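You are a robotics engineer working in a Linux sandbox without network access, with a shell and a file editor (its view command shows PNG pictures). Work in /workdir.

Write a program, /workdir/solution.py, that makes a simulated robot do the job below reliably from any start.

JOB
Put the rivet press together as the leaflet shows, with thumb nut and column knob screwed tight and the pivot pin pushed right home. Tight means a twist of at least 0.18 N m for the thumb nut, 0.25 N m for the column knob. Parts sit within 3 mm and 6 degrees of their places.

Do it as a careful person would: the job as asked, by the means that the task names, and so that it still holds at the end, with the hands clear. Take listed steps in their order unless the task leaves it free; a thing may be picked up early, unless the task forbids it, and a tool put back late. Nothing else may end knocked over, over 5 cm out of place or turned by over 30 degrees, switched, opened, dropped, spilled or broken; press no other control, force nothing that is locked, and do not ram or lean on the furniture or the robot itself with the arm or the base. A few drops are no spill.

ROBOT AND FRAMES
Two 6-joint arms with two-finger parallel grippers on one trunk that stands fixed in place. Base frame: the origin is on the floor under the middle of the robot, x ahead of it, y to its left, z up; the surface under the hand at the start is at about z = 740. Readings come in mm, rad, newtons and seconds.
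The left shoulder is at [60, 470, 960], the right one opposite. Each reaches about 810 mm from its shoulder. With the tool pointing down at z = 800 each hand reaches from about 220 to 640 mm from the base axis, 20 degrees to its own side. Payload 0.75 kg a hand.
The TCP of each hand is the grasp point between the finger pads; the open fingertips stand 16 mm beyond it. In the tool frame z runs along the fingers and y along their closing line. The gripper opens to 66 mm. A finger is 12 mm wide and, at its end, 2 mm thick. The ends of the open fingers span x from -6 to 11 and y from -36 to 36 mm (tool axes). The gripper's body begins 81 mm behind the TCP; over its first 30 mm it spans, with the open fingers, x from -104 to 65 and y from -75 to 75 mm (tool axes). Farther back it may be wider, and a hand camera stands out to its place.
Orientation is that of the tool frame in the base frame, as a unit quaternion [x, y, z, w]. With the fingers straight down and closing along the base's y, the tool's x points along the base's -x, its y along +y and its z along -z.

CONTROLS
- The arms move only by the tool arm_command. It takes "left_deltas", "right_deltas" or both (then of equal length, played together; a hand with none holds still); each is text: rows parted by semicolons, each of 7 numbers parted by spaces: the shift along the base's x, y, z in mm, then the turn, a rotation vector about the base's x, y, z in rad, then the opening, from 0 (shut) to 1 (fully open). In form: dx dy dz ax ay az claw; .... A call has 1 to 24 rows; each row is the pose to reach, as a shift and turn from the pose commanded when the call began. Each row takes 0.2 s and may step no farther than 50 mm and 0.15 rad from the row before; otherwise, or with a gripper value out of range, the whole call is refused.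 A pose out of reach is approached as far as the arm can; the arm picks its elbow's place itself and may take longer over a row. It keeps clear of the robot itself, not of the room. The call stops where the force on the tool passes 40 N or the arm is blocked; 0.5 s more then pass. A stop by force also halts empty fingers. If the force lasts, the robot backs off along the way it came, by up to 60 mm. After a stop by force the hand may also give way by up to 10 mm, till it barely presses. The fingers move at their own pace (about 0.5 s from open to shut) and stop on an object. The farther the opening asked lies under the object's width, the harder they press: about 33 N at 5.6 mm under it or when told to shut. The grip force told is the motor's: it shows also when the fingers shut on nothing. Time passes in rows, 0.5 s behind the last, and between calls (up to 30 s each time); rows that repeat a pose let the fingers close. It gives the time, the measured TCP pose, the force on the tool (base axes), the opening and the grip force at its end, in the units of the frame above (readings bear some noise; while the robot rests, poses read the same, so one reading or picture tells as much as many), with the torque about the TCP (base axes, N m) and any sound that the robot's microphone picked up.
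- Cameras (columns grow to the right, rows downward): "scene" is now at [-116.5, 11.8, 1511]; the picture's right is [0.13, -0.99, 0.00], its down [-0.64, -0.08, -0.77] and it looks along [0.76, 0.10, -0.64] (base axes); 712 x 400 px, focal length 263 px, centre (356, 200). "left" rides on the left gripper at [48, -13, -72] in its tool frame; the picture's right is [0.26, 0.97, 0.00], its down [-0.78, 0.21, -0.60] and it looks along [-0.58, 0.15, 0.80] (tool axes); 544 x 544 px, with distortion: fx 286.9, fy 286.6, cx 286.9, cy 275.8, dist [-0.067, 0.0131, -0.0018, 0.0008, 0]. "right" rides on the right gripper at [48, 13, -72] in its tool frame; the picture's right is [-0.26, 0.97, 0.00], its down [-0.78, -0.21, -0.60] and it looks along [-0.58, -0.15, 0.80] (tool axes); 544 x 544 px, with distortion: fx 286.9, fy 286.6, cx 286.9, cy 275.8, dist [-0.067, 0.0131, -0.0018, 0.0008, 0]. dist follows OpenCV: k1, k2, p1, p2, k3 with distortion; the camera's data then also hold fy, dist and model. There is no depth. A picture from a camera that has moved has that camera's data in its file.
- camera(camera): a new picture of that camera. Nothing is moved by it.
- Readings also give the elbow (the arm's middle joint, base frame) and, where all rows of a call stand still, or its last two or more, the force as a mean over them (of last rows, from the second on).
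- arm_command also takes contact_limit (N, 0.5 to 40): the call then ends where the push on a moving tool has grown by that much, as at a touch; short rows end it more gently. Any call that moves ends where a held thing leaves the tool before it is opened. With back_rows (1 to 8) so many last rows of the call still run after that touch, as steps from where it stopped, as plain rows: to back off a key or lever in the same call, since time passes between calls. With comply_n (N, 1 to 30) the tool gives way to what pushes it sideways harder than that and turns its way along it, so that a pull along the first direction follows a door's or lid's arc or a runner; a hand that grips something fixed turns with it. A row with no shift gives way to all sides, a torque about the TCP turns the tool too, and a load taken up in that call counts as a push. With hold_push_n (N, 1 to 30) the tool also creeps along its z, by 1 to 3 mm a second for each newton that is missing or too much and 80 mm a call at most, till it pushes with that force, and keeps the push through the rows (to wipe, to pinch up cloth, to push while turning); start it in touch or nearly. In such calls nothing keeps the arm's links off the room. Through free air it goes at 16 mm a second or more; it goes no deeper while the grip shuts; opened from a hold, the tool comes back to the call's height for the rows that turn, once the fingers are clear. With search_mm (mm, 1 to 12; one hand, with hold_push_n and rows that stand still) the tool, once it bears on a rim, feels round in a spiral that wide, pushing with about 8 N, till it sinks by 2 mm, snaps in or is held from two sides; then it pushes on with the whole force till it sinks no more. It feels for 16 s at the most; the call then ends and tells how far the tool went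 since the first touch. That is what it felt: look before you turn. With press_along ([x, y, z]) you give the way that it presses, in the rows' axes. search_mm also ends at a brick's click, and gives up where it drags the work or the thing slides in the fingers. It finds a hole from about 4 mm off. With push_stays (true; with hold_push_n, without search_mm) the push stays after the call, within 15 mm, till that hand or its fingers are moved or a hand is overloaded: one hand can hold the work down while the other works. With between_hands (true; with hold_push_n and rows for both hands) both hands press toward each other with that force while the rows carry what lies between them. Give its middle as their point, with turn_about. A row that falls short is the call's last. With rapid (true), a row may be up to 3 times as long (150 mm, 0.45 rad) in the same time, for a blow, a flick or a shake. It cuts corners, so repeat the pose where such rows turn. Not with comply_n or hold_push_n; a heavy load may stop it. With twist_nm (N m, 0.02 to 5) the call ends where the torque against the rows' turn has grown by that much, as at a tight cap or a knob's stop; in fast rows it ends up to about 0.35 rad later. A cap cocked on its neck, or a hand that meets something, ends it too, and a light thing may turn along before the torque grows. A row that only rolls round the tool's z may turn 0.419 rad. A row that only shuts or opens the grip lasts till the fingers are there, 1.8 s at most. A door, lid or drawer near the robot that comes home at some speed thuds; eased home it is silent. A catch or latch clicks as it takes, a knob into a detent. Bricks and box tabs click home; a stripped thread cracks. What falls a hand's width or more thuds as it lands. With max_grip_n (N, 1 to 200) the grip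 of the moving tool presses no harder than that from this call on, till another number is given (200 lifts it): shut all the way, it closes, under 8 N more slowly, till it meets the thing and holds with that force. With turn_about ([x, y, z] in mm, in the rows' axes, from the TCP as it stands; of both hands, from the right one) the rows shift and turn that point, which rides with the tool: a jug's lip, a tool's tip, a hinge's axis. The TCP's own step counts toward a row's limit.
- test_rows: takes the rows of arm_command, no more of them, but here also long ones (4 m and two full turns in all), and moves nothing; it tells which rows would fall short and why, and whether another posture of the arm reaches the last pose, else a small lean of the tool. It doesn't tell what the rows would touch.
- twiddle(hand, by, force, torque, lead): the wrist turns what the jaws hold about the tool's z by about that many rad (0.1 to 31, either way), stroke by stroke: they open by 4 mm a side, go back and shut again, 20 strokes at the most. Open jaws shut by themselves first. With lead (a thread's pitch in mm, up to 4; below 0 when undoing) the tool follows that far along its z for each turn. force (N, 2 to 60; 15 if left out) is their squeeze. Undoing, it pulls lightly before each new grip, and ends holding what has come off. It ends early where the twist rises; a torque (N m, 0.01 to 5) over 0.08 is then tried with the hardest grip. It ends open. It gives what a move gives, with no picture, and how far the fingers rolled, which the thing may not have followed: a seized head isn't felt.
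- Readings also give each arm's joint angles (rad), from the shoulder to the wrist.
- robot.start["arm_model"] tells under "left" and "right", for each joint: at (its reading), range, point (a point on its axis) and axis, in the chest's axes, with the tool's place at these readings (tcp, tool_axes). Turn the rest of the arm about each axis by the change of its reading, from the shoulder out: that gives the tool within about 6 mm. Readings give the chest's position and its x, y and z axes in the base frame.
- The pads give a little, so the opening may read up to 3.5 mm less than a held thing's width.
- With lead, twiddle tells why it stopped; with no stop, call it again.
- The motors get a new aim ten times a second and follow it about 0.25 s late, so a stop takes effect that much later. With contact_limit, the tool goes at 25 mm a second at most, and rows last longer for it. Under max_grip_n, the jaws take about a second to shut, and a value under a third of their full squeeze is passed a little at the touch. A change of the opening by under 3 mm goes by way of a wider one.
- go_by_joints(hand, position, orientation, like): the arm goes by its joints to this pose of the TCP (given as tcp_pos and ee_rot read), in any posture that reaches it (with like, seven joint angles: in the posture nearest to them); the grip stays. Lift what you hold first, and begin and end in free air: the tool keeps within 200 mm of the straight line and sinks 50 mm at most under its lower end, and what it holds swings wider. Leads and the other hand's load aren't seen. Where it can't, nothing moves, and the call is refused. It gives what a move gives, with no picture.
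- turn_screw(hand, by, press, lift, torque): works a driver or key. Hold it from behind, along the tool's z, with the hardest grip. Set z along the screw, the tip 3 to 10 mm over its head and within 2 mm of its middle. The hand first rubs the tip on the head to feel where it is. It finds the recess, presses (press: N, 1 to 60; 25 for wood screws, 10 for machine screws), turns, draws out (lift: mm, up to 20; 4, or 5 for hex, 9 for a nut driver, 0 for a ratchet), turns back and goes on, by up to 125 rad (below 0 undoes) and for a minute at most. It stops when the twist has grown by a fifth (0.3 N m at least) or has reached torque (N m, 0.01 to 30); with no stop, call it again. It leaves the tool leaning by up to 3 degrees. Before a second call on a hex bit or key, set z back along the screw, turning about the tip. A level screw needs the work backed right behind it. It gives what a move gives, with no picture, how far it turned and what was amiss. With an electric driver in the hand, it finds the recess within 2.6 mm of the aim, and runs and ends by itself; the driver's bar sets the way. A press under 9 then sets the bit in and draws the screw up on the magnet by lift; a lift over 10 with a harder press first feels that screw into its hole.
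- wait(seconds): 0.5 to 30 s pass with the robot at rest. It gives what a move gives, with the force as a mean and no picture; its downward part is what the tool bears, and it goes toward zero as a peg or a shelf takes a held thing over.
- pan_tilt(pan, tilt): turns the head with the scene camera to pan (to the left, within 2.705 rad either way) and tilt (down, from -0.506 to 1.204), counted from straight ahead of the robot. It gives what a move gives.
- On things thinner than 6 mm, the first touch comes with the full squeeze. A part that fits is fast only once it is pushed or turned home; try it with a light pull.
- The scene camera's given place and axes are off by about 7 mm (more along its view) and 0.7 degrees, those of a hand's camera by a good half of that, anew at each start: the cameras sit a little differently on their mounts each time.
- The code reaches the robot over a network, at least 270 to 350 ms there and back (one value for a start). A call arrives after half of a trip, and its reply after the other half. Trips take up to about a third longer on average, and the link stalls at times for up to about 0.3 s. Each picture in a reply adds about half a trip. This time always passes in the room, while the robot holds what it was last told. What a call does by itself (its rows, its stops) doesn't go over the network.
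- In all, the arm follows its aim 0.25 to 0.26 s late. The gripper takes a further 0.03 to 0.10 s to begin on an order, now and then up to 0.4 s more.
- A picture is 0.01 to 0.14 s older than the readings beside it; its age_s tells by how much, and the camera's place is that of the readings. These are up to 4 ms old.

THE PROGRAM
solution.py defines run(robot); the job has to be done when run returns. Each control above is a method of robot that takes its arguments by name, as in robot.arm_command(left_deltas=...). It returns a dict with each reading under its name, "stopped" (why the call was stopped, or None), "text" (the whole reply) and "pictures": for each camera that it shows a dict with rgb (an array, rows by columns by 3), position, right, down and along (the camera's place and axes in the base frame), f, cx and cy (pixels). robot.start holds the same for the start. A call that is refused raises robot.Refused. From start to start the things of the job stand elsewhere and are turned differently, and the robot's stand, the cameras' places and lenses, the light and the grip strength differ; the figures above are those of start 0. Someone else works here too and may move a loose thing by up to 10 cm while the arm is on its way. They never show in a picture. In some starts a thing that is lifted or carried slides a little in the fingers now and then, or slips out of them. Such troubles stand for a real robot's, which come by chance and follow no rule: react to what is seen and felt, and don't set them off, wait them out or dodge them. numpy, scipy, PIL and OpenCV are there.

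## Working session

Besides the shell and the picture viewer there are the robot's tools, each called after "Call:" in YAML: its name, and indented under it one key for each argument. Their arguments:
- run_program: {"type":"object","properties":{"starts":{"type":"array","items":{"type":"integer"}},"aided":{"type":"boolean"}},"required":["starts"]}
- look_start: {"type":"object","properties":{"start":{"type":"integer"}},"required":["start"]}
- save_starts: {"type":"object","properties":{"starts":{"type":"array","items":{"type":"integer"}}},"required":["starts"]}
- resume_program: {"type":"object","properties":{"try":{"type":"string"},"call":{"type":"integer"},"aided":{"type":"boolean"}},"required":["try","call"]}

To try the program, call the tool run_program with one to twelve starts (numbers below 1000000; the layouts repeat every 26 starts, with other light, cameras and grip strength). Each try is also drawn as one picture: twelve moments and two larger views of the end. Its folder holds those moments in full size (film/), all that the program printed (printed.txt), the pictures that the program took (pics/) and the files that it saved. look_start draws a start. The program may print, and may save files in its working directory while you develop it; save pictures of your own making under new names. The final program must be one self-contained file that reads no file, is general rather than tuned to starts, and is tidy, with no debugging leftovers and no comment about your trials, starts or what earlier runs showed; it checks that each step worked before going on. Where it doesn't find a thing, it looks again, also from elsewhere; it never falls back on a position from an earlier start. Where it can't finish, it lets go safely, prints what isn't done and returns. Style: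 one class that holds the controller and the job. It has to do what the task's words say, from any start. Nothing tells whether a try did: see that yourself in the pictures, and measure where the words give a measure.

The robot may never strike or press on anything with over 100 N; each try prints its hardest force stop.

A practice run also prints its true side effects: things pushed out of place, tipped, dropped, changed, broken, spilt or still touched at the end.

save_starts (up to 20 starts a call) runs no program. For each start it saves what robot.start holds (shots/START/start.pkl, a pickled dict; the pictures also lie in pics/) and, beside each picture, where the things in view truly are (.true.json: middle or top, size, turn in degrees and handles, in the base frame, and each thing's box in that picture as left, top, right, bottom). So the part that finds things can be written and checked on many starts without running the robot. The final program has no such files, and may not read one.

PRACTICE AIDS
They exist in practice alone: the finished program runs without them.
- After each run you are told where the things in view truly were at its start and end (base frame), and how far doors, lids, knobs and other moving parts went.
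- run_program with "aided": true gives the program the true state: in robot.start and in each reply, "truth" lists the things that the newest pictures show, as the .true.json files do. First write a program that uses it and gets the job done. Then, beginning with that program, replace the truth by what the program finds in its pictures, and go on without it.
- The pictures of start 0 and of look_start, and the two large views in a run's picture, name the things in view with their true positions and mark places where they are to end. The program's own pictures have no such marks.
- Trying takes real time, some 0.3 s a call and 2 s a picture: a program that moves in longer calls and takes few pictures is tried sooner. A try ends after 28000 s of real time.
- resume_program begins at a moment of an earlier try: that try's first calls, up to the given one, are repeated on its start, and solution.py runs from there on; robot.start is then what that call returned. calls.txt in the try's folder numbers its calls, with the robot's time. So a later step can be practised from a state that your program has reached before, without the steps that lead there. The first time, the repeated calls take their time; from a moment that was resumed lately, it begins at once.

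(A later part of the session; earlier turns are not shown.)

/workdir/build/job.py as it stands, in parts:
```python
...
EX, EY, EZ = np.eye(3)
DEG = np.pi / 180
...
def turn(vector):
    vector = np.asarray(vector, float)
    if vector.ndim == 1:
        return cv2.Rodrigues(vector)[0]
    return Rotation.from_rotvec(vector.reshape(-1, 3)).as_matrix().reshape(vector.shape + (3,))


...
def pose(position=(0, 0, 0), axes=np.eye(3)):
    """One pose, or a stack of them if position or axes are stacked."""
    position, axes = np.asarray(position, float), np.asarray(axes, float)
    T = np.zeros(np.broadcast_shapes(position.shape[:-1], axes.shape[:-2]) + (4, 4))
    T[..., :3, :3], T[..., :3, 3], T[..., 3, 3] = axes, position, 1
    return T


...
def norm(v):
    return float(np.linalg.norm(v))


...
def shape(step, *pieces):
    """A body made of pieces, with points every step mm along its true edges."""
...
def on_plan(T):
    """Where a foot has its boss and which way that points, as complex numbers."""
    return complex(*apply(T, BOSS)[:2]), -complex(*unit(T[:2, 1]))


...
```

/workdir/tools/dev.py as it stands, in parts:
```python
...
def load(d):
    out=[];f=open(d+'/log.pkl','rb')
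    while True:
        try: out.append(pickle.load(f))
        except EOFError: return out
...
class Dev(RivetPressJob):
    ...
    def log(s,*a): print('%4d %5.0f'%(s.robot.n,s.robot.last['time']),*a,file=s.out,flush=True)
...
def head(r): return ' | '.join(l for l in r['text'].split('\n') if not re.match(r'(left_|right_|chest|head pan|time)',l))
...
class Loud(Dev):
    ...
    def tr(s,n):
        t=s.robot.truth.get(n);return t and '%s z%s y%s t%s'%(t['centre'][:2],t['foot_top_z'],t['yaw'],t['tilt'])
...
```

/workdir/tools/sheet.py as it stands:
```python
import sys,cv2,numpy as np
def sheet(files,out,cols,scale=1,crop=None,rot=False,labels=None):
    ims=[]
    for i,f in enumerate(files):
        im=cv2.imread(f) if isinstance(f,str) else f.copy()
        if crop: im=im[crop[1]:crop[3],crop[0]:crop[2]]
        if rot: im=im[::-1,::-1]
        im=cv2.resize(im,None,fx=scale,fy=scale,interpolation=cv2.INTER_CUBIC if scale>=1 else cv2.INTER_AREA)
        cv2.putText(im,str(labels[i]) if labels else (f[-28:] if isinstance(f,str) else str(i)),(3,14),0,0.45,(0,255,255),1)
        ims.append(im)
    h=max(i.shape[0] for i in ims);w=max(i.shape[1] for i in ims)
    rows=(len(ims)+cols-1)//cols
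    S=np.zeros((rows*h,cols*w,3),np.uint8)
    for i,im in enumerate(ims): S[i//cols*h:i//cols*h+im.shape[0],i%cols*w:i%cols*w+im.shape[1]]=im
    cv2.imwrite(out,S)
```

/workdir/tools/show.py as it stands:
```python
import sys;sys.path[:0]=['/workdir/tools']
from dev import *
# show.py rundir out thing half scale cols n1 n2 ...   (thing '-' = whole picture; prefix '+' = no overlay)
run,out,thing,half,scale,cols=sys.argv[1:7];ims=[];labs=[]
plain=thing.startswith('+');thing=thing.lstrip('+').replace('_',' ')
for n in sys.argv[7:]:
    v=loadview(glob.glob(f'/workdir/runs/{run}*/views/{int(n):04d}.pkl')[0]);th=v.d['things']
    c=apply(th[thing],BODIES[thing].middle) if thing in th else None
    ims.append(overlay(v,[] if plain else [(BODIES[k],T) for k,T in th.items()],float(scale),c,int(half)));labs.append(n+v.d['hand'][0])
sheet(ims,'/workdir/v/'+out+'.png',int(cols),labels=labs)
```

```bash
cd /workdir; cat > /tmp/g1.py <<'E'
import sys;sys.path[:0]=['/workdir/tools']
from dev import *
for d in sorted(glob.glob('/workdir/runs/%s*'%sys.argv[1])):
    L=load(d);tr=[]
    for n,k,r in L:
        t=[t for t in r.get('truth',[]) if t['name']=='press foot']
        tr.append(t[0] if t and n=='camera' else None)
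    def near(i,s):
        while 0<=i<len(tr) and tr[i] is None: i+=s
        t=tr[i];return on_plan(pose((*t['centre'][:2],740),turn(EZ*t['yaw']*DEG))) if t else None
    o=[]
    for line in open(d+'/out.txt'):
        if 'pulled' in line:
            n=int(line.split()[0]);gap=float(line.split()[-1]);nums=[float(x) for x in re.findall(r'-?\d+\.?\d*',line.split('pulled')[1])]
            if n+3>=len(tr): continue
            a,b=near(n-1,-1),near(n,1);way=b[0]-a[0];pull=complex(*nums[:2])
            phi0=np.angle(way/a[1]);phi1=np.angle(way/b[1]);trail=abs(way)/np.log(np.tan(phi0/2)/np.tan(phi1/2)) if phi0*phi1>0 and phi0!=phi1 else 0
            h='left' if 'left_deltas' in L[n][1] else 'right' if 'right_deltas' in L[n][1] else L[n][1].get('hand')
            R=Rotation.from_quat(L[n-1][2].get(h+'_ee_rot',[0,0,0,1])).as_matrix()
            if gap>20: print(d[-2:],n,'moved %3.0f phi %4.0f->%4.0f trail %4.0f'%(abs(way),phi0/DEG,phi1/DEG,trail),'F %2.0f Fdir %4.0f Fz %3.0f'%(norm(nums[3:5]),np.angle(-complex(*nums[3:5])/b[1])/DEG,nums[5]),'lag',np.array(nums[6:9]),'grip',L[n][2][h+'_grasp_force'])
E
python3 /tmp/g1.py 044
```

```text
26 46 moved  44 phi  -25-> -20 trail  191 F 29 Fdir  -13 Fz  -4 lag [7.3 3.3 1.3] grip 33.0
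26 50 moved 152 phi  -10->  -5 trail  228 F 26 Fdir    4 Fz  -2 lag [4.5 1.3 3.8] grip 33.0
26 101 moved   9 phi  -23-> -22 trail  200 F 26 Fdir  -16 Fz  -6 lag [1.4 1.4 0.1] grip 32.9
26 104 moved   7 phi  -17-> -17 trail    0 F 26 Fdir  -18 Fz  -4 lag [2.7 1.5 0.7] grip 33.0
26 107 moved  20 phi  -37-> -33 trail  162 F 26 Fdir  -24 Fz  -5 lag [5.9 2.2 1.1] grip 33.0
29 84 moved  97 phi   16->   9 trail  170 F 24 Fdir   -3 Fz  -8 lag [ 5.7 -4.   2.7] grip 33.2
29 97 moved  39 phi  -68-> -55 trail  150 F 25 Fdir  -47 Fz  -8 lag [5.7 0.4 1.6] grip 33.0
29 101 moved 186 phi  -46-> -17 trail  178 F 25 Fdir  -15 Fz -11 lag [ 3.1 -0.8  4.4] grip 33.2
29 104 moved  36 phi  101->  86 trail  137 F  7 Fdir   72 Fz -10 lag [-3.2 -8.2  5. ] grip 32.9
33 114 moved 134 phi   18->  10 trail  231 F 27 Fdir   -5 Fz  -3 lag [ 17.5 -13.1   3.2] grip 32.9
33 128 moved  39 phi  -59-> -48 trail  163 F 26 Fdir  -34 Fz  -9 lag [6.8 0.5 1. ] grip 33.0
33 133 moved 292 phi  -66-> -14 trail  174 F 24 Fdir  -12 Fz  -2 lag [ 1.6 -7.8  6.3] grip 33.1
33 146 moved  31 phi  109->  97 trail  146 F 19 Fdir  136 Fz  -3 lag [-1.7 -1.3  1.8] grip 33.2
33 149 moved  23 phi  113-> 104 trail  139 F 21 Fdir  139 Fz  -4 lag [-4.4 -3.9  3.1] grip 33.0
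35 85 moved  50 phi  104->  84 trail  141 F 16 Fdir  102 Fz  -9 lag [1.4 2.4 3.6] grip 32.5
35 97 moved  21 phi  105->  97 trail  148 F 18 Fdir  113 Fz -11 lag [5.2 1.5 0.8] grip 33.1
35 131 moved  82 phi    2->   2 trail    0 F 24 Fdir   -6 Fz  -3 lag [-3.6 -7.8  2.4] grip 33.5
35 182 moved  18 phi   35->  32 trail  186 F 25 Fdir   29 Fz  -5 lag [-1.9 -1.9  0.2] grip 32.8
35 185 moved  16 phi  101->  95 trail  147 F 21 Fdir  112 Fz  -2 lag [4.1 3.3 0.8] grip 33.3
35 210 moved   9 phi   74->  70 trail  124 F 20 Fdir   68 Fz  -8 lag [ 1.  -0.9  0.8] grip 33.2
35 213 moved  24 phi  104->  95 trail  153 F 19 Fdir  117 Fz  -2 lag [2.7 1.8 1.5] grip 32.8
35 217 moved 106 phi  163-> 142 trail  129 F  4 Fdir -173 Fz  -0 lag [-4.7 14.3  4. ] grip 33.0
35 255 moved  28 phi   65->  56 trail  153 F 22 Fdir   43 Fz -10 lag [-4.3 -3.5  2.6] grip 32.8
35 258 moved  22 phi  111-> 102 trail  136 F 14 Fdir  122 Fz  -4 lag [-2.5 -1.7  3.7] grip 32.9
35 318 moved  20 phi   88->  80 trail  142 F 19 Fdir   83 Fz  -1 lag [2.2 1.6 0.9] grip 32.9
35 321 moved  15 phi  119-> 114 trail  149 F 17 Fdir  133 Fz  -2 lag [-3.5 -0.1  0.2] grip 33.0
36 46 moved  22 phi    3->   2 trail   48 F 26 Fdir    1 Fz  -8 lag [-0.1  1.   0.5] grip 33.4
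36 49 moved  21 phi    7->   7 trail    0 F 23 Fdir    3 Fz  -8 lag [0.1 0.5 1.3] grip 33.6
36 52 moved  36 phi   11->   9 trail  175 F 24 Fdir   10 Fz  -5 lag [1.1 0.8 2.2] grip 32.6
46 161 moved   8 phi  -62-> -59 trail  132 F 24 Fdir  -53 Fz   1 lag [8.1 5.7 0.2] grip 20.8
48 46 moved  17 phi  -38-> -35 trail  190 F 29 Fdir  -26 Fz  -7 lag [4.  1.6 0.9] grip 24.5
48 51 moved 135 phi  -18-> -15 trail  730 F  1 Fdir   89 Fz   2 lag [81.8 12.1  6.6] grip 24.7
51 109 moved  49 phi   32->  23 trail  144 F 24 Fdir   18 Fz -10 lag [ 0.3 -0.9  4.9] grip 32.8
51 126 moved  99 phi   -5->  -3 trail  177 F 25 Fdir    2 Fz -10 lag [ 4.3 -0.8  4. ] grip 32.6
51 129 moved  91 phi    0->   1 trail  -34 F 24 Fdir    8 Fz  -6 lag [ 6.1 -4.  10.1] grip 33.3
```

```bash
cd /workdir; python3 tools/show.py 044_start39 a - 272 0.8 3 106 108 114; grep -E "^ +(4[0-9]|5[0-6]) " runs/044_start26/out.txt | cut -c1-170 | grep look; python3 tools/show.py 044_start26 b - 272 0.8 3 43 48 52
```

```text
  41   119 look l [1.0 -0.7 -1.3 | 0.2 0.2 -0.1] foot:0.55/1.8 ramboa:0.65/1.9 lever:0.69/0.3 head:0.77/0.9 pin:0.64/2.1
  43   122 look l [-0.1 0.3 -0.1 | -0.1 0.0 0.0] foot:0.56/1.4 ramboa:0.68/0.7 lever:0.72/0.9 head:0.76/0.4 pin:0.62/1.3
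  48   130 look l [0.3 -0.2 -0.8 | -0.0 0.2 0.0] foot:0.61/1.6 ramboa:0.58/1.4 head:0.78/1.0 lever:0.77/0.6 pin:0.60/1.4
  52   140 look l [0.1 -0.2 -0.6 | -0.2 0.1 -0.0] foot:0.59/1.4
  56   145 look l [0.0 0.0 0.0 | 0.0 0.0 0.0] !foot:0.07/2.9
```

View /workdir/v/a.png

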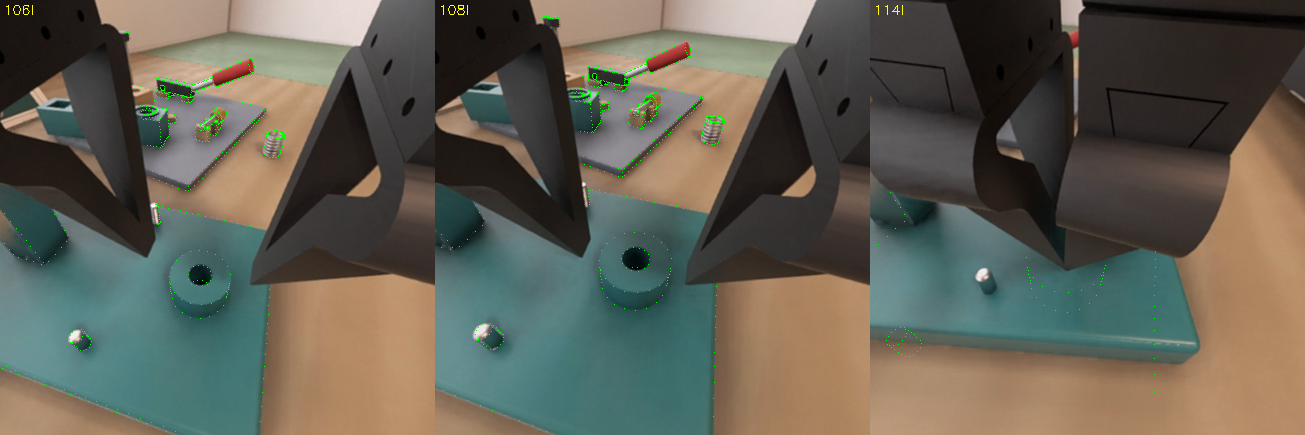

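```bash
cd /workdir; python3 - <<'E'
import sys;sys.path[:0]=['/workdir/tools']
from dev import *
for d in sorted(glob.glob('/workdir/runs/044*')):
    L=load(d);o=[]
    for h in('left','right'):
        g=[r[h+'_grasp_force'] for n,k,r in L if h+'_grasp_force' in r and r[h+'_finger_gap']>5 and r[h+'_grasp_force']>8]
        o.append(np.percentile(g,[10,50,90]) if g else None)
    print(d[-2:],*o)
E
for s in 33 36 39 29; do echo == $s; grep -B7 -E "SETBACK stopped.*left the tool" runs/044_start$s/out.txt | grep -v "take over" | grep -v "STOP\|--" | sed -E 's/ +/ /g' | cut -c1-200; done
```

```text
26 [32.7 33.  33.4] [32.6 33.  33.5]
27 [20.6 21.  21.5] None
29 [32.6 33.1 33.3] [32.8 33.  33.2]
31 [28.6 28.7 28.8] [29.4 29.4 29.4]
33 [32.4 32.9 33.4] [32.7 33.  33.2]
35 [32.7 33.  33.4] None
36 [32.6 33.  33.4] [32.7 33.  33.4]
39 [23.5 23.8 24.1] None
46 [20.7 21.1 21.5] [20.8 20.9 21.3]
48 [24.5 24.7 25.1] None
50 [24.  24.1 24.6] None
51 [32.5 32.9 33.3] [32.7 33.  33.2]
== 33
 58 142 PICK ram r w24 ->(270,-400) up0 tilt10 [404.0, -145.0] z[740.0, 830.0] y-46.0 t0
 60 147 look r [0.1 0.2 0.0 | 0.1 0.1 0.1] ram:0.85/0.6 foot:0.73/1.0 ramboa:0.62/2.3 dieboa:0.66/1.7 head:0.69/0.6 thumbn:0.77/1.5 knob:0.85/1.0 pin:0.61/0.7
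 62 150 look r [0.2 -0.2 -0.1 | 0.0 0.2 0.0] ram:0.79/0.4 foot:0.69/1.1 ramboa:0.65/1.3 thumbn:0.79/1.0 knob:0.83/1.0 !dieboa:0.82/0.4 pin:0.44/0.5
 66 156 look r [0.1 -0.1 0.0 | 0.0 -0.0 0.0] ram:0.85/0.6 ramboa:0.66/0.6 foot:0.70/0.6 thumbn:0.78/0.6 pin:0.62/0.8 spring:0.59/0.6
 66 156 gap 23.9 inhand [-0.4 -0.9 0.1 | -0.1 0.2 -0.0] F [-0.7 -0.6 -3.9]
 68 161 SETBACK stopped in row 9 (right hand): the held thing left the tool; the commanded pose is now the measured one @ ['bring_foot', 'set_aside', 'put_down', 'travel', 'expect_free']
== 36
 412 831 PICK ram r w24 ->(277,123) up1 tilt60 [496.0, -362.0] z[740.0, 830.0] y-4.0 t0
 417 850 look r [-1.1 -0.1 -0.6 | -0.0 0.1 -0.2] ramboa:0.65/1.1 lever:0.71/3.4 ram:0.84/2.0 pin:0.68/1.8
 419 852 look r [-0.1 0.4 0.1 | 0.0 0.1 -0.0] ramboa:0.64/1.1 ram:0.79/0.6 lever:0.73/2.0 pin:0.71/0.7
 423 859 look r [0.9 0.3 0.4 | 0.2 -0.1 -0.1] ramboa:0.70/1.3 lever:0.74/0.9 ram:0.83/3.0 pin:0.72/0.9
 423 859 gap 24.0 inhand [-0.2 -0.6 2.2 | -0.2 1.5 0.1] F [-1.5 0.5 -3.9]
 425 866 SETBACK stopped in row 22 (right hand): the held thing left the tool; the commanded pose is now the measured one @ ['install', 'mount', 'hover', 'travel', 'expect_free']
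 463 947 CHECKPOINT survey463 call 463
 463 947 PLAN ram 7.2 ['r w24 ->(277,123) up0 tilt70']
 463 947 PICK ram r w24 ->(277,123) up0 tilt70 [381.0, -193.0] z[732.0, 767.0] y115.0 t85
 466 969 look r [-0.2 -0.5 -0.3 | -0.0 0.1 -0.4] ram:0.58/1.4
 468 972 look r [0.2 0.5 -0.5 | -0.1 -0.0 0.1] ram:0.50/1.4
 472 979 SETBACK stopped in row 8 (right hand): the held thing left the tool; the commanded pose is now the measured one @ ['install', 'pick', 'expect_free']
== 39
 39 84 WAY from (379-50j) cost 6.7 ['l(350,106,-143)', 'l(286,149,-133)', 'l(271,117,-115)'] ['spacer']
 39 84 ASIDE spacer 3.3 l w36 ->(270,375) up0 tilt50
 39 84 PICK spacer l w36 ->(270,375) up0 tilt50 [385.0, 141.0] z[740.0, 776.0] y172.0 t90
 41 120 look l [-1.5 0.8 -2.8 | 0.3 -0.1 -0.5] dieboa:0.56/1.8 spacer:0.72/4.0 knob:0.63/2.6 thumbn:0.61/1.2 die:0.48/1.4
 43 123 look l [1.2 0.3 0.6 | 0.2 -0.2 0.2] dieboa:0.50/2.5 spacer:0.72/3.1 knob:0.68/3.4 die:0.39/0.6 thumbn:0.53/1.0
 47 132 SETBACK stopped in row 9 (left hand): the held thing left the tool; the commanded pose is now the measured one @ ['bring_foot', 'set_aside', 'pick', 'expect_free']
== 29
 203 433 look l [0.0 -0.0 -0.0 | 0.0 -0.0 0.0] !guide:0.14/3.7 !foot:0.08/3.9 thumbn:0.40/3.7
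 204 433 look r [0.0 -0.1 -0.0 | 0.0 -0.0 0.0] !foot:0.09/0.3 !guide:0.17/1.0 thumbn:0.45/3.4 !die:0.03/0.3
 205 433 look r [-0.0 -0.1 -0.1 | 0.0 -0.0 -0.0] !foot:0.10/0.5 !guide:0.18/1.0 thumbn:0.64/5.2 !die:0.03/0.1
 205 433 SETBACK the foot is not where it should be @ ['install', 'mount', 'insert', 'catch_thread', 'review', 'sighted']
 205 433 CHECKPOINT sb205 call 205
 209 453 SETBACK stopped in row 24 (left hand): the held thing left the tool; the commanded pose is now the measured one @ ['clear_hands', 'unload', 'put_down', 'travel', 'expect_free']
 247 536 PICK thumb nut l w26 ->(291,38) up0 tilt0 [294.0, 44.0] z[778.0, 814.0] y-153.0 t0
 249 570 look l [1.9 -0.7 1.4 | -0.3 0.3 -0.1] foot:0.67/2.5 guide:0.74/2.4 thumbn:0.66/2.3 die:0.89/0.8 pin:0.53/1.5 spring:0.55/1.8
 251 573 look l [-0.3 -0.1 0.9 | 0.0 0.1 -0.1] foot:0.63/1.1 guide:0.82/1.5 thumbn:0.66/2.1 die:0.90/0.9 pin:0.54/1.3 spring:0.54/0.9
 255 580 look l [0.2 0.1 -0.1 | 0.0 -0.1 -0.0] !foot:0.18/2.8 !guide:0.34/2.4 thumbn:0.62/2.7 !die:0.25/1.7 pin:0.54/0.6 spring:0.53/1.6
 255 580 gap 25.3 inhand [-0.8 -4.2 -1.2 | -5.5 1.7 -0.2] F [ 4.6 -3.1 -24.2]
 257 584 SETBACK stopped in row 6 (left hand): the held thing left the tool; the commanded pose is now the measured one @ ['install', 'mount', 'hover', 'travel', 'expect_free']
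```

```bash
cd /workdir; python3 tools/show.py 044_start33 a ram 110 2 2 62 66; python3 tools/show.py 044_start36 b ram 110 2 3 419 423 468; python3 - <<'E'
import cv2,numpy as np
a,b=cv2.imread('/workdir/v/a.png'),cv2.imread('/workdir/v/b.png');a=np.pad(a,((0,0),(0,b.shape[1]-a.shape[1]),(0,0)));cv2.imwrite('/workdir/v/a.png',np.vstack([a,b]))
E
cat runs/044_start{33,36,39}/sounds.txt | cut -c1-250; python3 - <<'E'
import sys;sys.path[:0]=['/workdir/tools']
from dev import *
for s,h,ns in((33,'right',range(63,69)),(36,'right',[*range(420,426),*range(469,473)]),(39,'left',range(44,48))):
    L=load('/workdir/runs/044_start%d'%s)
    for n in ns:
        k,a,r=L[n]
        if h+'_tcp_pos' in r: print(s,n,k,len(a.get(h+'_deltas','').split(';')),r['time'],r[h+'_tcp_pos'],r[h+'_finger_gap'],r[h+'_grasp_force'],r[h+'_ft_force'],head(r)[:200])
E
```

```text
33 63 arm_command 6 152.5 [407.1, -138.2, 836.0] 38.4 0.1 [0.9, 1.3, 1.5] right joints allow a turn about the tool's z of: [2.967, -2.967]
33 64 arm_command 2 153.8 [406.7, -138.5, 835.0] 23.9 32.8 [3.1, 1.6, 10.6] right joints allow a turn about the tool's z of: [2.967, -2.967]
33 65 arm_command 9 156.4 [405.7, -139.0, 869.0] 23.9 33.8 [-0.7, -0.6, -3.9] right joints allow a turn about the tool's z of: [2.967, -2.967]
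33 67 arm_command 12 159.6 [350.5, -316.9, 887.0] 0.0 22.9 [-3.4, -1.1, -1.5] right joints allow a turn about the tool's z of: [2.967, -2.967] | stopped in row 9 (right hand): the held thing left the tool; the commanded pose is now the measured one
33 68 go_by_joints 1 160.6 [352.0, -315.7, 887.6] 0.0 22.8 [2.9, 2.3, -0.7] 
36 420 arm_command 6 855.1 [500.9, -373.9, 829.8] 38.5 0.1 [1.7, -0.3, 1.6] right joints allow a turn about the tool's z of: [2.269, -3.84]
36 421 arm_command 2 856.5 [500.8, -373.5, 829.7] 24.0 33.1 [-0.2, 0.1, 2.6] right joints allow a turn about the tool's z of: [2.269, -3.84]
36 422 arm_command 9 859.1 [501.8, -373.8, 868.0] 24.0 33.1 [-1.5, 0.5, -3.9] right joints allow a turn about the tool's z of: [2.094, -3.84]
36 424 arm_command 24 865.1 [487.7, -247.5, 937.4] 0.3 25.4 [3.2, 1.2, 0.8] right joints allow a turn about the tool's z of: [2.793, -3.142] | stopped in row 22 (right hand): the held thing left the tool; the commanded pose is now the measured one
36 425 go_by_joints 1 866.1 [487.5, -248.5, 937.9] 0.3 25.4 [-3.2, -0.6, -0.8] 
36 469 arm_command 6 974.4 [343.2, -213.7, 769.5] 37.8 0.1 [-1.4, -1.1, 1.1] right joints allow a turn about the tool's z of: [5.411, -0.524]
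36 470 arm_command 2 975.8 [343.7, -213.7, 769.5] 23.4 32.8 [-2.1, -2.6, 2.0] right joints allow a turn about the tool's z of: [5.411, -0.524]
36 471 arm_command 9 978.1 [344.1, -212.2, 794.3] 0.0 25.9 [0.4, -0.2, 1.9] right joints allow a turn about the tool's z of: [5.585, -0.524] | stopped in row 8 (right hand): the held thing left the tool; the commanded pose is now the measured one
36 472 go_by_joints 1 979.2 [343.9, -212.7, 793.8] 0.0 25.9 [0.4, -1.2, -0.7] 
39 44 arm_command 7 125.4 [362.4, 128.1, 771.7] 49.9 0.0 [-2.0, 2.4, 2.0] left joints allow a turn about the tool's z of: [5.236, -0.698]
39 45 arm_command 2 127.4 [362.7, 127.1, 771.1] 35.3 23.7 [-1.9, 1.0, 0.4] left joints allow a turn about the tool's z of: [5.236, -0.698]
39 46 arm_command 9 130.9 [361.6, 131.5, 806.0] 0.0 18.7 [-0.6, 0.9, -0.8] left joints allow a turn about the tool's z of: [5.061, -0.873] | stopped in row 9 (left hand): the held thing left the tool; the commanded pose is now the measured one
39 47 go_by_joints 1 132.0 [361.4, 131.8, 805.7] 0.0 18.6 [-0.1, 1.8, -0.6] cat: runs/044_start33/sounds.txt: No such file or directory
cat: runs/044_start36/sounds.txt: No such file or directory
cat: runs/044_start39/sounds.txt: No such file or directory
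```

View /workdir/v/a.png

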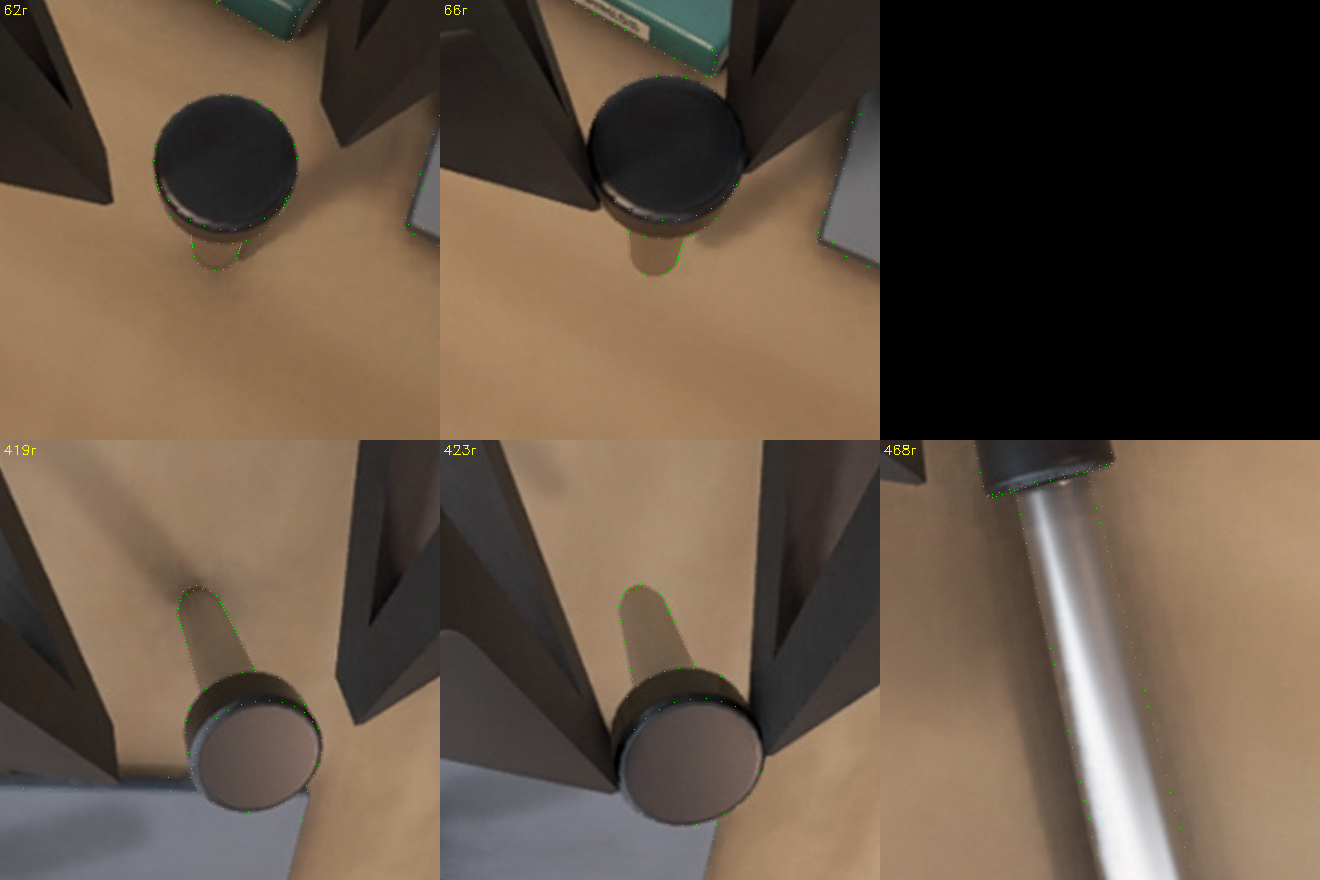

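```bash
cd /workdir; f(){ awk -v a=$2 -v b=$3 '$1>=a && $1<=b' runs/044_start$1/out.txt | sed -E 's/ +/ /g; s/\[ /[/g; s/; the commanded pose.*//' | grep -v -e CHECKP -e "take over" | { if [ -z "$4" ]; then grep -v " look "; else cat; fi; } | cut -c1-170; }; f 29 185 204; echo; f 33 425 470; echo; f 51 505 562
```

```text
 185 390 gap 25.5 inhand [-1.8 10.9 0.7 | 9.6 3.5 0.5] F [-0.6 0.7 -2.8]
 190 418 cpu watch 6s
 190 418 watch from [-221.6 48.1 129.4]
 190 418 q [-1.1 0.7 1.3 0.1 1.3 -2.6]
 192 418 (15.6 [-1.6 3.1 -0. ]) true (788.0, 1) h 16.9 miss [-0.9 1.2 -0. ] turn [0.6 0.2 0.1] F [-0.2 -0.1 -0.3] gap 25.4
 196 423 (12.9 [-0.1 -1.4 0. ]) true (784.0, 1) h 12.9 miss [-0.2 -1.3 0. ] turn [0.3 0.1 0.3] F [0.9 -1.1 0.9] gap 25.4
 199 426 (6.6 [-0.8 0. -0. ]) true (778.0, 0) h 6.8 miss [-0.4 -0.4 0. ] turn [0.4 -0.2 0.1] F [1.2 -3.8 11.4] gap 25.5
 199 426 enter True

 428 868 PUT knob [0.2 0.2 0.5 | -1.1 0.0 0.0] [372.0, 379.0] z[740.0, 770.0] y-66.0 t0
 428 868 PLAN knob 2.5 ['l w37 ->(355,81) up0 tilt0']
 428 868 PICK knob l w37 ->(355,81) up0 tilt0 [372.0, 379.0] z[740.0, 770.0] y-66.0 t0
 436 881 gap 35.7 inhand [0.3 2.5 -0.1 | 1.3 -0.5 -0.0] F [-0.9 -0.6 -3.4]
 441 902 cpu watch 4s
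 441 902 watch from [-247.8 -0.8 76. ]
 441 902 q [-0.9 0.5 1.4 0.1 1.3 -2.7]
 443 902 (15.4 [-1.6 0.6 0. ]) true (874.0, 0) h 15.2 miss [-1.8 -0.3 0. ] turn [0.3 0.9 0.1] F [-1.2 1.8 0. ] gap 35.7
 447 906 (14.6 [1.1 0.6 -0. ]) true (873.0, 1) h 14.9 miss [1.2 0.2 -0. ] turn [0.5 0.2 -0.1] F [-3. 3.1 0.1] gap 35.7
 448 909 pre-rub h 9.2 miss [-0.7 -0.4 0. ] turn [0.8 0.9 0.1] F [-2.9 5.3 0.7] gap 35.7
 449 914 rubbed h 9.0 miss [-0.6 -0.3 0. ] turn [0.8 0.8 -0.1] F [-2.2 1.8 5.8] gap 35.7
 451 914 (9.0 [-0.6 -0.3 0. ]) true (868.0, 0) h 9.1 miss [-0.5 -0.7 0. ] turn [-0. 0.5 -0.1] F [-2.2 1.8 5.8] gap 35.7
 451 914 pre-rub h 9.1 miss [-0.5 -0.7 0. ] turn [-0. 0.5 -0.1] F [-2.2 1.8 5.8] gap 35.7
 452 921 rubbed h 9.1 miss [-0.5 -0.7 0. ] turn [0. 0.6 -0.3] F [1.1 -2.4 11.4] gap 35.6
 454 921 (9.1 [-0.5 -0.7 0. ]) true (868.0, 0) h 9.2 miss [-0.4 -0.7 0. ] turn [-0.1 0.5 -0.3] F [1.1 -2.4 11.4] gap 35.6
 454 921 enter False
 458 925 (20.0 [-1.4 -1.1 0. ]) true (879.0, 0) h 20.3 miss [-1.3 -1.5 0. ] turn [-0. 1. -6.1] F [-0.5 0.3 -2. ] gap 35.6
 463 931 (14.2 [-0.2 0. 0. ]) true (872.0, 0) h 13.9 miss [-0.1 0. 0. ] turn [0.5 0.2 -0.3] F [-2.1 3.3 0.3] gap 35.6
 464 934 pre-rub h 10.4 miss [-0. -1. 0.] turn [0.5 0.2 -0.3] F [-0.3 0.3 0.9] gap 35.6
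 465 940 rubbed h 9.4 miss [-0.3 -0.4 0. ] turn [0.7 0.3 -0.2] F [-2.5 1.9 3.1] gap 35.6
 467 940 (9.4 [-0.3 -0.4 0. ]) true (868.0, 0) h 9.4 miss [-0.5 -0.8 0. ] turn [0.2 0.3 -0.3] F [-2.5 1.9 3.1] gap 35.6
 467 940 pre-rub h 9.4 miss [-0.5 -0.8 0. ] turn [0.2 0.3 -0.3] F [-2.5 1.9 3.1] gap 35.6
 468 947 rubbed h 9.4 miss [-0.4 -0.7 0. ] turn [0.3 0.4 -0.3] F [-2. 0.3 8.5] gap 35.6
 470 947 (9.4 [-0.4 -0.7 0. ]) true (868.0, 0) h 9.4 miss [-0.4 -0.7 0. ] turn [0.2 0.3 -0.4] F [-2. 0.3 8.5] gap 35.6
 470 947 enter False

 505 1072 gap 20.8 inhand [0.3 3.2 -2.9 | -0.5 -1.1 0.0] F [-0.1 0.2 -2.8]
 510 1094 watch from [-170.6 -123.4 24.8]
 510 1094 q [-1. 0.2 1.9 0. 0.9 -0.3]
 512 1094 (11.7 [-0.4 0.7 -0. ]) true (868.0, 1) h 11.6 miss [-1.1 1.3 -0. ] turn [0.4 0.3 -0.1] F [-0.5 -0.2 1.3] gap 20.8
 516 1098 (8.1 [0.1 -0.5 0. ]) true (864.0, 1) h 7.8 miss [0.1 -0.4 0. ] turn [0. -0. -0.6] F [-0.1 -0.5 1.6] gap 20.8
 517 1102 pre-rub h 2.2 miss [1.1 0.2 0. ] turn [0.4 0.1 -0.6] F [-0.6 0.9 5.2] gap 20.8
 518 1108 rubbed h 1.7 miss [0.2 -0. 0. ] turn [0.4 0.3 -0.4] F [-1.5 1.8 9.5] gap 20.8
 520 1108 (1.7 [0.2 -0. 0. ]) true (859.0, 1) h 2.6 miss [0.9 -0.4 0. ] turn [-1.9 -2.4 -0.4] F [-1.5 1.8 9.5] gap 20.8
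 520 1108 pre-rub h 2.6 miss [0.9 -0.4 0. ] turn [-1.9 -2.4 -0.4] F [-1.5 1.8 9.5] gap 20.8
 521 1115 rubbed h 2.4 miss [0.4 -0.5 0. ] turn [-1.8 -2.3 -0.3] F [0.3 0. 11. ] gap 20.7
 523 1115 (2.4 [0.4 -0.5 0. ]) true (859.0, 1) h 3.1 miss [0.6 -0.4 0. ] turn [-2.2 -2.9 -0.4] F [0.3 0. 11. ] gap 20.7
 523 1115 enter False
 526 1118 (13.1 [0.1 0.7 -0. ]) true (870.0, 0) h 13.7 miss [-0.1 0.6 -0. ] turn [-1.7 -2.7 -0.5] F [-0.1 0.2 -2.9] gap 20.7
 531 1125 (6.3 [0.9 -0.6 0. ]) true (861.0, 3) h 5.8 miss [0.7 -0.5 0. ] turn [-0.1 0.1 -0.3] F [-0.8 0.3 0.8] gap 20.7
 532 1128 pre-rub h 4.1 miss [-0.1 0.1 -0. ] turn [0.1 0.3 -0.2] F [-1.9 1.7 6. ] gap 20.7
 533 1134 rubbed h 3.8 miss [-0. 0. -0.] turn [0.3 0.4 -0.1] F [-0.8 0.9 6.3] gap 20.7
 535 1134 (3.8 [-0. 0. -0.]) true (859.0, 2) h 3.7 miss [0.5 -0.3 0. ] turn [-1.2 -1. -0.1] F [-0.8 0.9 6.3] gap 20.7
 535 1134 pre-rub h 3.7 miss [0.5 -0.3 0. ] turn [-1.2 -1. -0.1] F [-0.8 0.9 6.3] gap 20.7
 536 1141 rubbed h 3.3 miss [0. 0.1 -0. ] turn [-1. -0.9 -0.3] F [1.2 -1.7 9.5] gap 20.9
 538 1141 (3.3 [0. 0.1 -0. ]) true (859.0, 1) h 3.3 miss [0.6 -0.3 0. ] turn [-2. -2.4 -0.2] F [1.2 -1.7 9.5] gap 20.9
 538 1141 enter False
 541 1144 (15.6 [0.5 -0.2 0. ]) true (872.0, 1) h 16.0 miss [0.6 -0.3 0. ] turn [-1.9 -2.3 -0.2] F [-0.3 0.1 -2.1] gap 20.9
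 546 1151 (7.9 [-0.6 1.1 -0. ]) true (862.0, 4) h 7.5 miss [-1.1 1.2 -0. ] turn [0.9 0.8 0.1] F [-5.4 5. 6.8] gap 20.9
 547 1154 pre-rub h 7.4 miss [-1. 0.4 -0. ] turn [0.7 0.7 0.4] F [-11. 11.1 20.6] gap 20.9
 548 1160 rubbed h 5.8 miss [-1.9 1.2 -0. ] turn [1. 0.9 0.3] F [-6.1 5.4 14. ] gap 20.9
 550 1160 (5.8 [-1.9 1.2 -0. ]) true (860.0, 4) h 5.8 miss [-1.7 1.8 -0. ] turn [0.7 0.8 -0.1] F [-6.1 5.4 14. ] gap 20.9
 550 1160 pre-rub h 5.8 miss [-1.7 1.8 -0. ] turn [0.7 0.8 -0.1] F [-6.1 5.4 14. ] gap 20.9
 551 1167 rubbed h 5.7 miss [-1.9 1.2 -0. ] turn [0.5 0.7 0.3] F [-7.4 7.4 15.4] gap 20.9
 553 1167 (5.7 [-1.9 1.2 -0. ]) true (860.0, 5) h 5.9 miss [-1.9 1.8 -0. ] turn [1. 1. 0.] F [-7.4 7.4 15.4] gap 20.9
 553 1167 enter False
 556 1170 (14.0 [-0.3 2.3 -0. ]) true (869.0, 5) h 14.3 miss [-0.4 2.1 -0. ] turn [1. 1.2 -0.3] F [0.4 -0.3 -2.4] gap 20.9
 561 1176 (9.7 [-0.5 -0.3 -0. ]) true (864.0, 4) h 9.5 miss [-0.6 0.2 -0. ] turn [0.3 0.5 0.3] F [-7.2 8.5 13.1] gap 20.9
 562 1180 LIMIT
 562 1180 END ['die', 'guide', 'thumb nut', 'spacer', 'head', 'knob'] cpu 131 real 2408
```

```bash
cd /workdir; python3 tools/show.py 044_start29 a thumb_nut 80 2.5 3 179 181 185; python3 tools/show.py 044_start33 b knob 80 2.5 3 453 454 470; python3 - <<'E'
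import cv2,numpy as np
a,b=cv2.imread('/workdir/v/a.png'),cv2.imread('/workdir/v/b.png');cv2.imwrite('/workdir/v/a.png',np.vstack([a,b]))
E
grep -h -E "PICK|gap .* inhand" runs/044_start{29,33,36,51}/out.txt | sed -E 's/ +/ /g; s/\[ /[/g' | awk '/PICK/{n=$4; next}{print n,$0}' | cut -c1-110 | sort
```

```text
die  117 259 gap 20.4 inhand [0.2 1.2 0.8 | -0.4 -0.3 -0.0] F [-0.7 0.7 -4.4]
die  168 372 gap 20.6 inhand [-0.0 -0.1 0.4 | 0.2 -0.5 0.0] F [-0.4 -0.6 -3.9]
die  181 404 gap 20.2 inhand [2.1 -1.4 1.5 | -4.2 -1.2 -0.2] F [1.1 -0.4 -3.1]
die  47 124 gap 20.5 inhand [-0.1 -1.4 1.6 | -1.2 0.2 -0.0] F [-0.9 -0.5 -2.7]
die  47 126 gap 20.3 inhand [0.1 0.4 0.4 | 0.5 0.4 0.0] F [-0.8 1.3 -2.6]
die  65 158 gap 20.4 inhand [0.2 0.7 1.6 | 0.5 -0.5 0.0] F [-0.9 0.2 -3.2]
guide  149 317 gap 42.7 inhand [-0.1 1.1 0.8 | -0.1 -0.3 0.0] F [-1.8 0.5 -2.1]
guide  202 435 gap 43.0 inhand [0.0 1.5 -1.0 | -0.4 -0.3 0.1] F [2. -0.7 -2.9]
guide  216 477 gap 43.0 inhand [0.2 -0.9 -0.8 | -0.5 -0.3 0.0] F [-0.1 0.1 -3.1]
guide  98 216 gap 43.1 inhand [0.1 -0.0 0.3 | 0.3 -0.0 0.4] F [-1.4 0.2 -3. ]
head  256 527 gap 32.9 inhand [0.4 -0.1 0.1 | -0.1 -0.2 -0.1] F [0.3 0.5 -8.4]
head  375 791 gap 32.7 inhand [-1.1 1.9 1.6 | 0.2 0.2 -0.1] F [-0.5 0.6 -7. ]
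head  377 763 gap 32.7 inhand [-0.5 -0.2 -0.5 | -0.0 0.1 0.1] F [-1.8 -1. -6.9]
knob  295 607 gap 36.2 inhand [-0.0 0.1 0.3 | -0.6 0.1 -0.0] F [-0.6 0. -2.3]
knob  414 878 gap 36.7 inhand [0.1 -0.8 1.8 | -0.3 0.1 0.0] F [0.5 1.5 -2.7]
knob  417 847 gap 35.9 inhand [0.3 2.4 1.0 | 3.7 -0.4 -0.0] F [3.8 -1.2 -4.1]
knob  434 916 gap 36.7 inhand [0.1 0.4 -0.4 | -0.3 -0.5 0.0] F [-0.1 0.1 -3.1]
knob  436 881 gap 35.7 inhand [0.3 2.5 -0.1 | 1.3 -0.5 -0.0] F [-0.9 -0.6 -3.4]
knob  574 1121 gap 35.4 inhand [-0.3 -1.0 1.1 | -0.7 0.6 -0.0] F [0. -0.4 -1.8]
ram  423 859 gap 24.0 inhand [-0.2 -0.6 2.2 | -0.2 1.5 0.1] F [-1.5 0.5 -3.9]
ram  66 156 gap 23.9 inhand [-0.4 -0.9 0.1 | -0.1 0.2 -0.0] F [-0.7 -0.6 -3.9]
ram  66 160 gap 23.7 inhand [0.8 1.0 -2.7 | 0.2 -0.6 0.0] F [1.1 -0.2 -2.7]
spacer  210 432 gap 35.3 inhand [-1.0 -0.1 1.3 | -0.2 1.1 -0.6] F [-1.5 0.1 -4.1]
spacer  333 710 gap 35.3 inhand [0.1 -2.2 0.4 | -0.1 0.0 -0.0] F [0.1 0.5 -4.9]
spacer  337 698 gap 35.3 inhand [-0.4 -0.9 0.6 | -0.0 0.4 -0.1] F [-0.2 0.5 -3.9]
spacer  47 130 gap 35.5 inhand [-0.1 -0.8 0.3 | 0.2 0.2 -0.3] F [-0.1 -0.8 -4.2]
spring  374 771 gap 20.6 inhand [-2.2 0.2 -1.4 | 2.3 2.5 -0.1] F [4.8 4.8 -3.1]
spring  505 1072 gap 20.8 inhand [0.3 3.2 -2.9 | -0.5 -1.1 0.0] F [-0.1 0.2 -2.8]
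spring  65 162 gap 21.5 inhand [0.2 1.1 0.1 | -3.0 -1.4 0.1] F [0. 0.3 -2.4]
thumb  129 267 gap 25.2 inhand [0.4 -2.7 3.8 | -1.0 -0.3 0.0] F [0.1 0.3 -3.5]
thumb  185 390 gap 25.5 inhand [-1.8 10.9 0.7 | 9.6 3.5 0.5] F [-0.6 0.7 -2.8]
thumb  235 496 gap 25.6 inhand [0.0 0.4 0.4 | 0.1 -0.3 0.0] F [-0.6 0.1 -2.9]
thumb  248 538 gap 25.0 inhand [-0.1 1.1 2.1 | -0.3 0.7 -0.0] F [0.4 -0.1 -4.1]
thumb  255 532 gap 25.6 inhand [0.1 0.4 0.6 | 0.8 0.4 0.0] F [-0.6 -0.7 -3.6]
thumb  255 580 gap 25.3 inhand [-0.8 -4.2 -1.2 | -5.5 1.7 -0.2] F [4.6 -3.1 -24.2]
```

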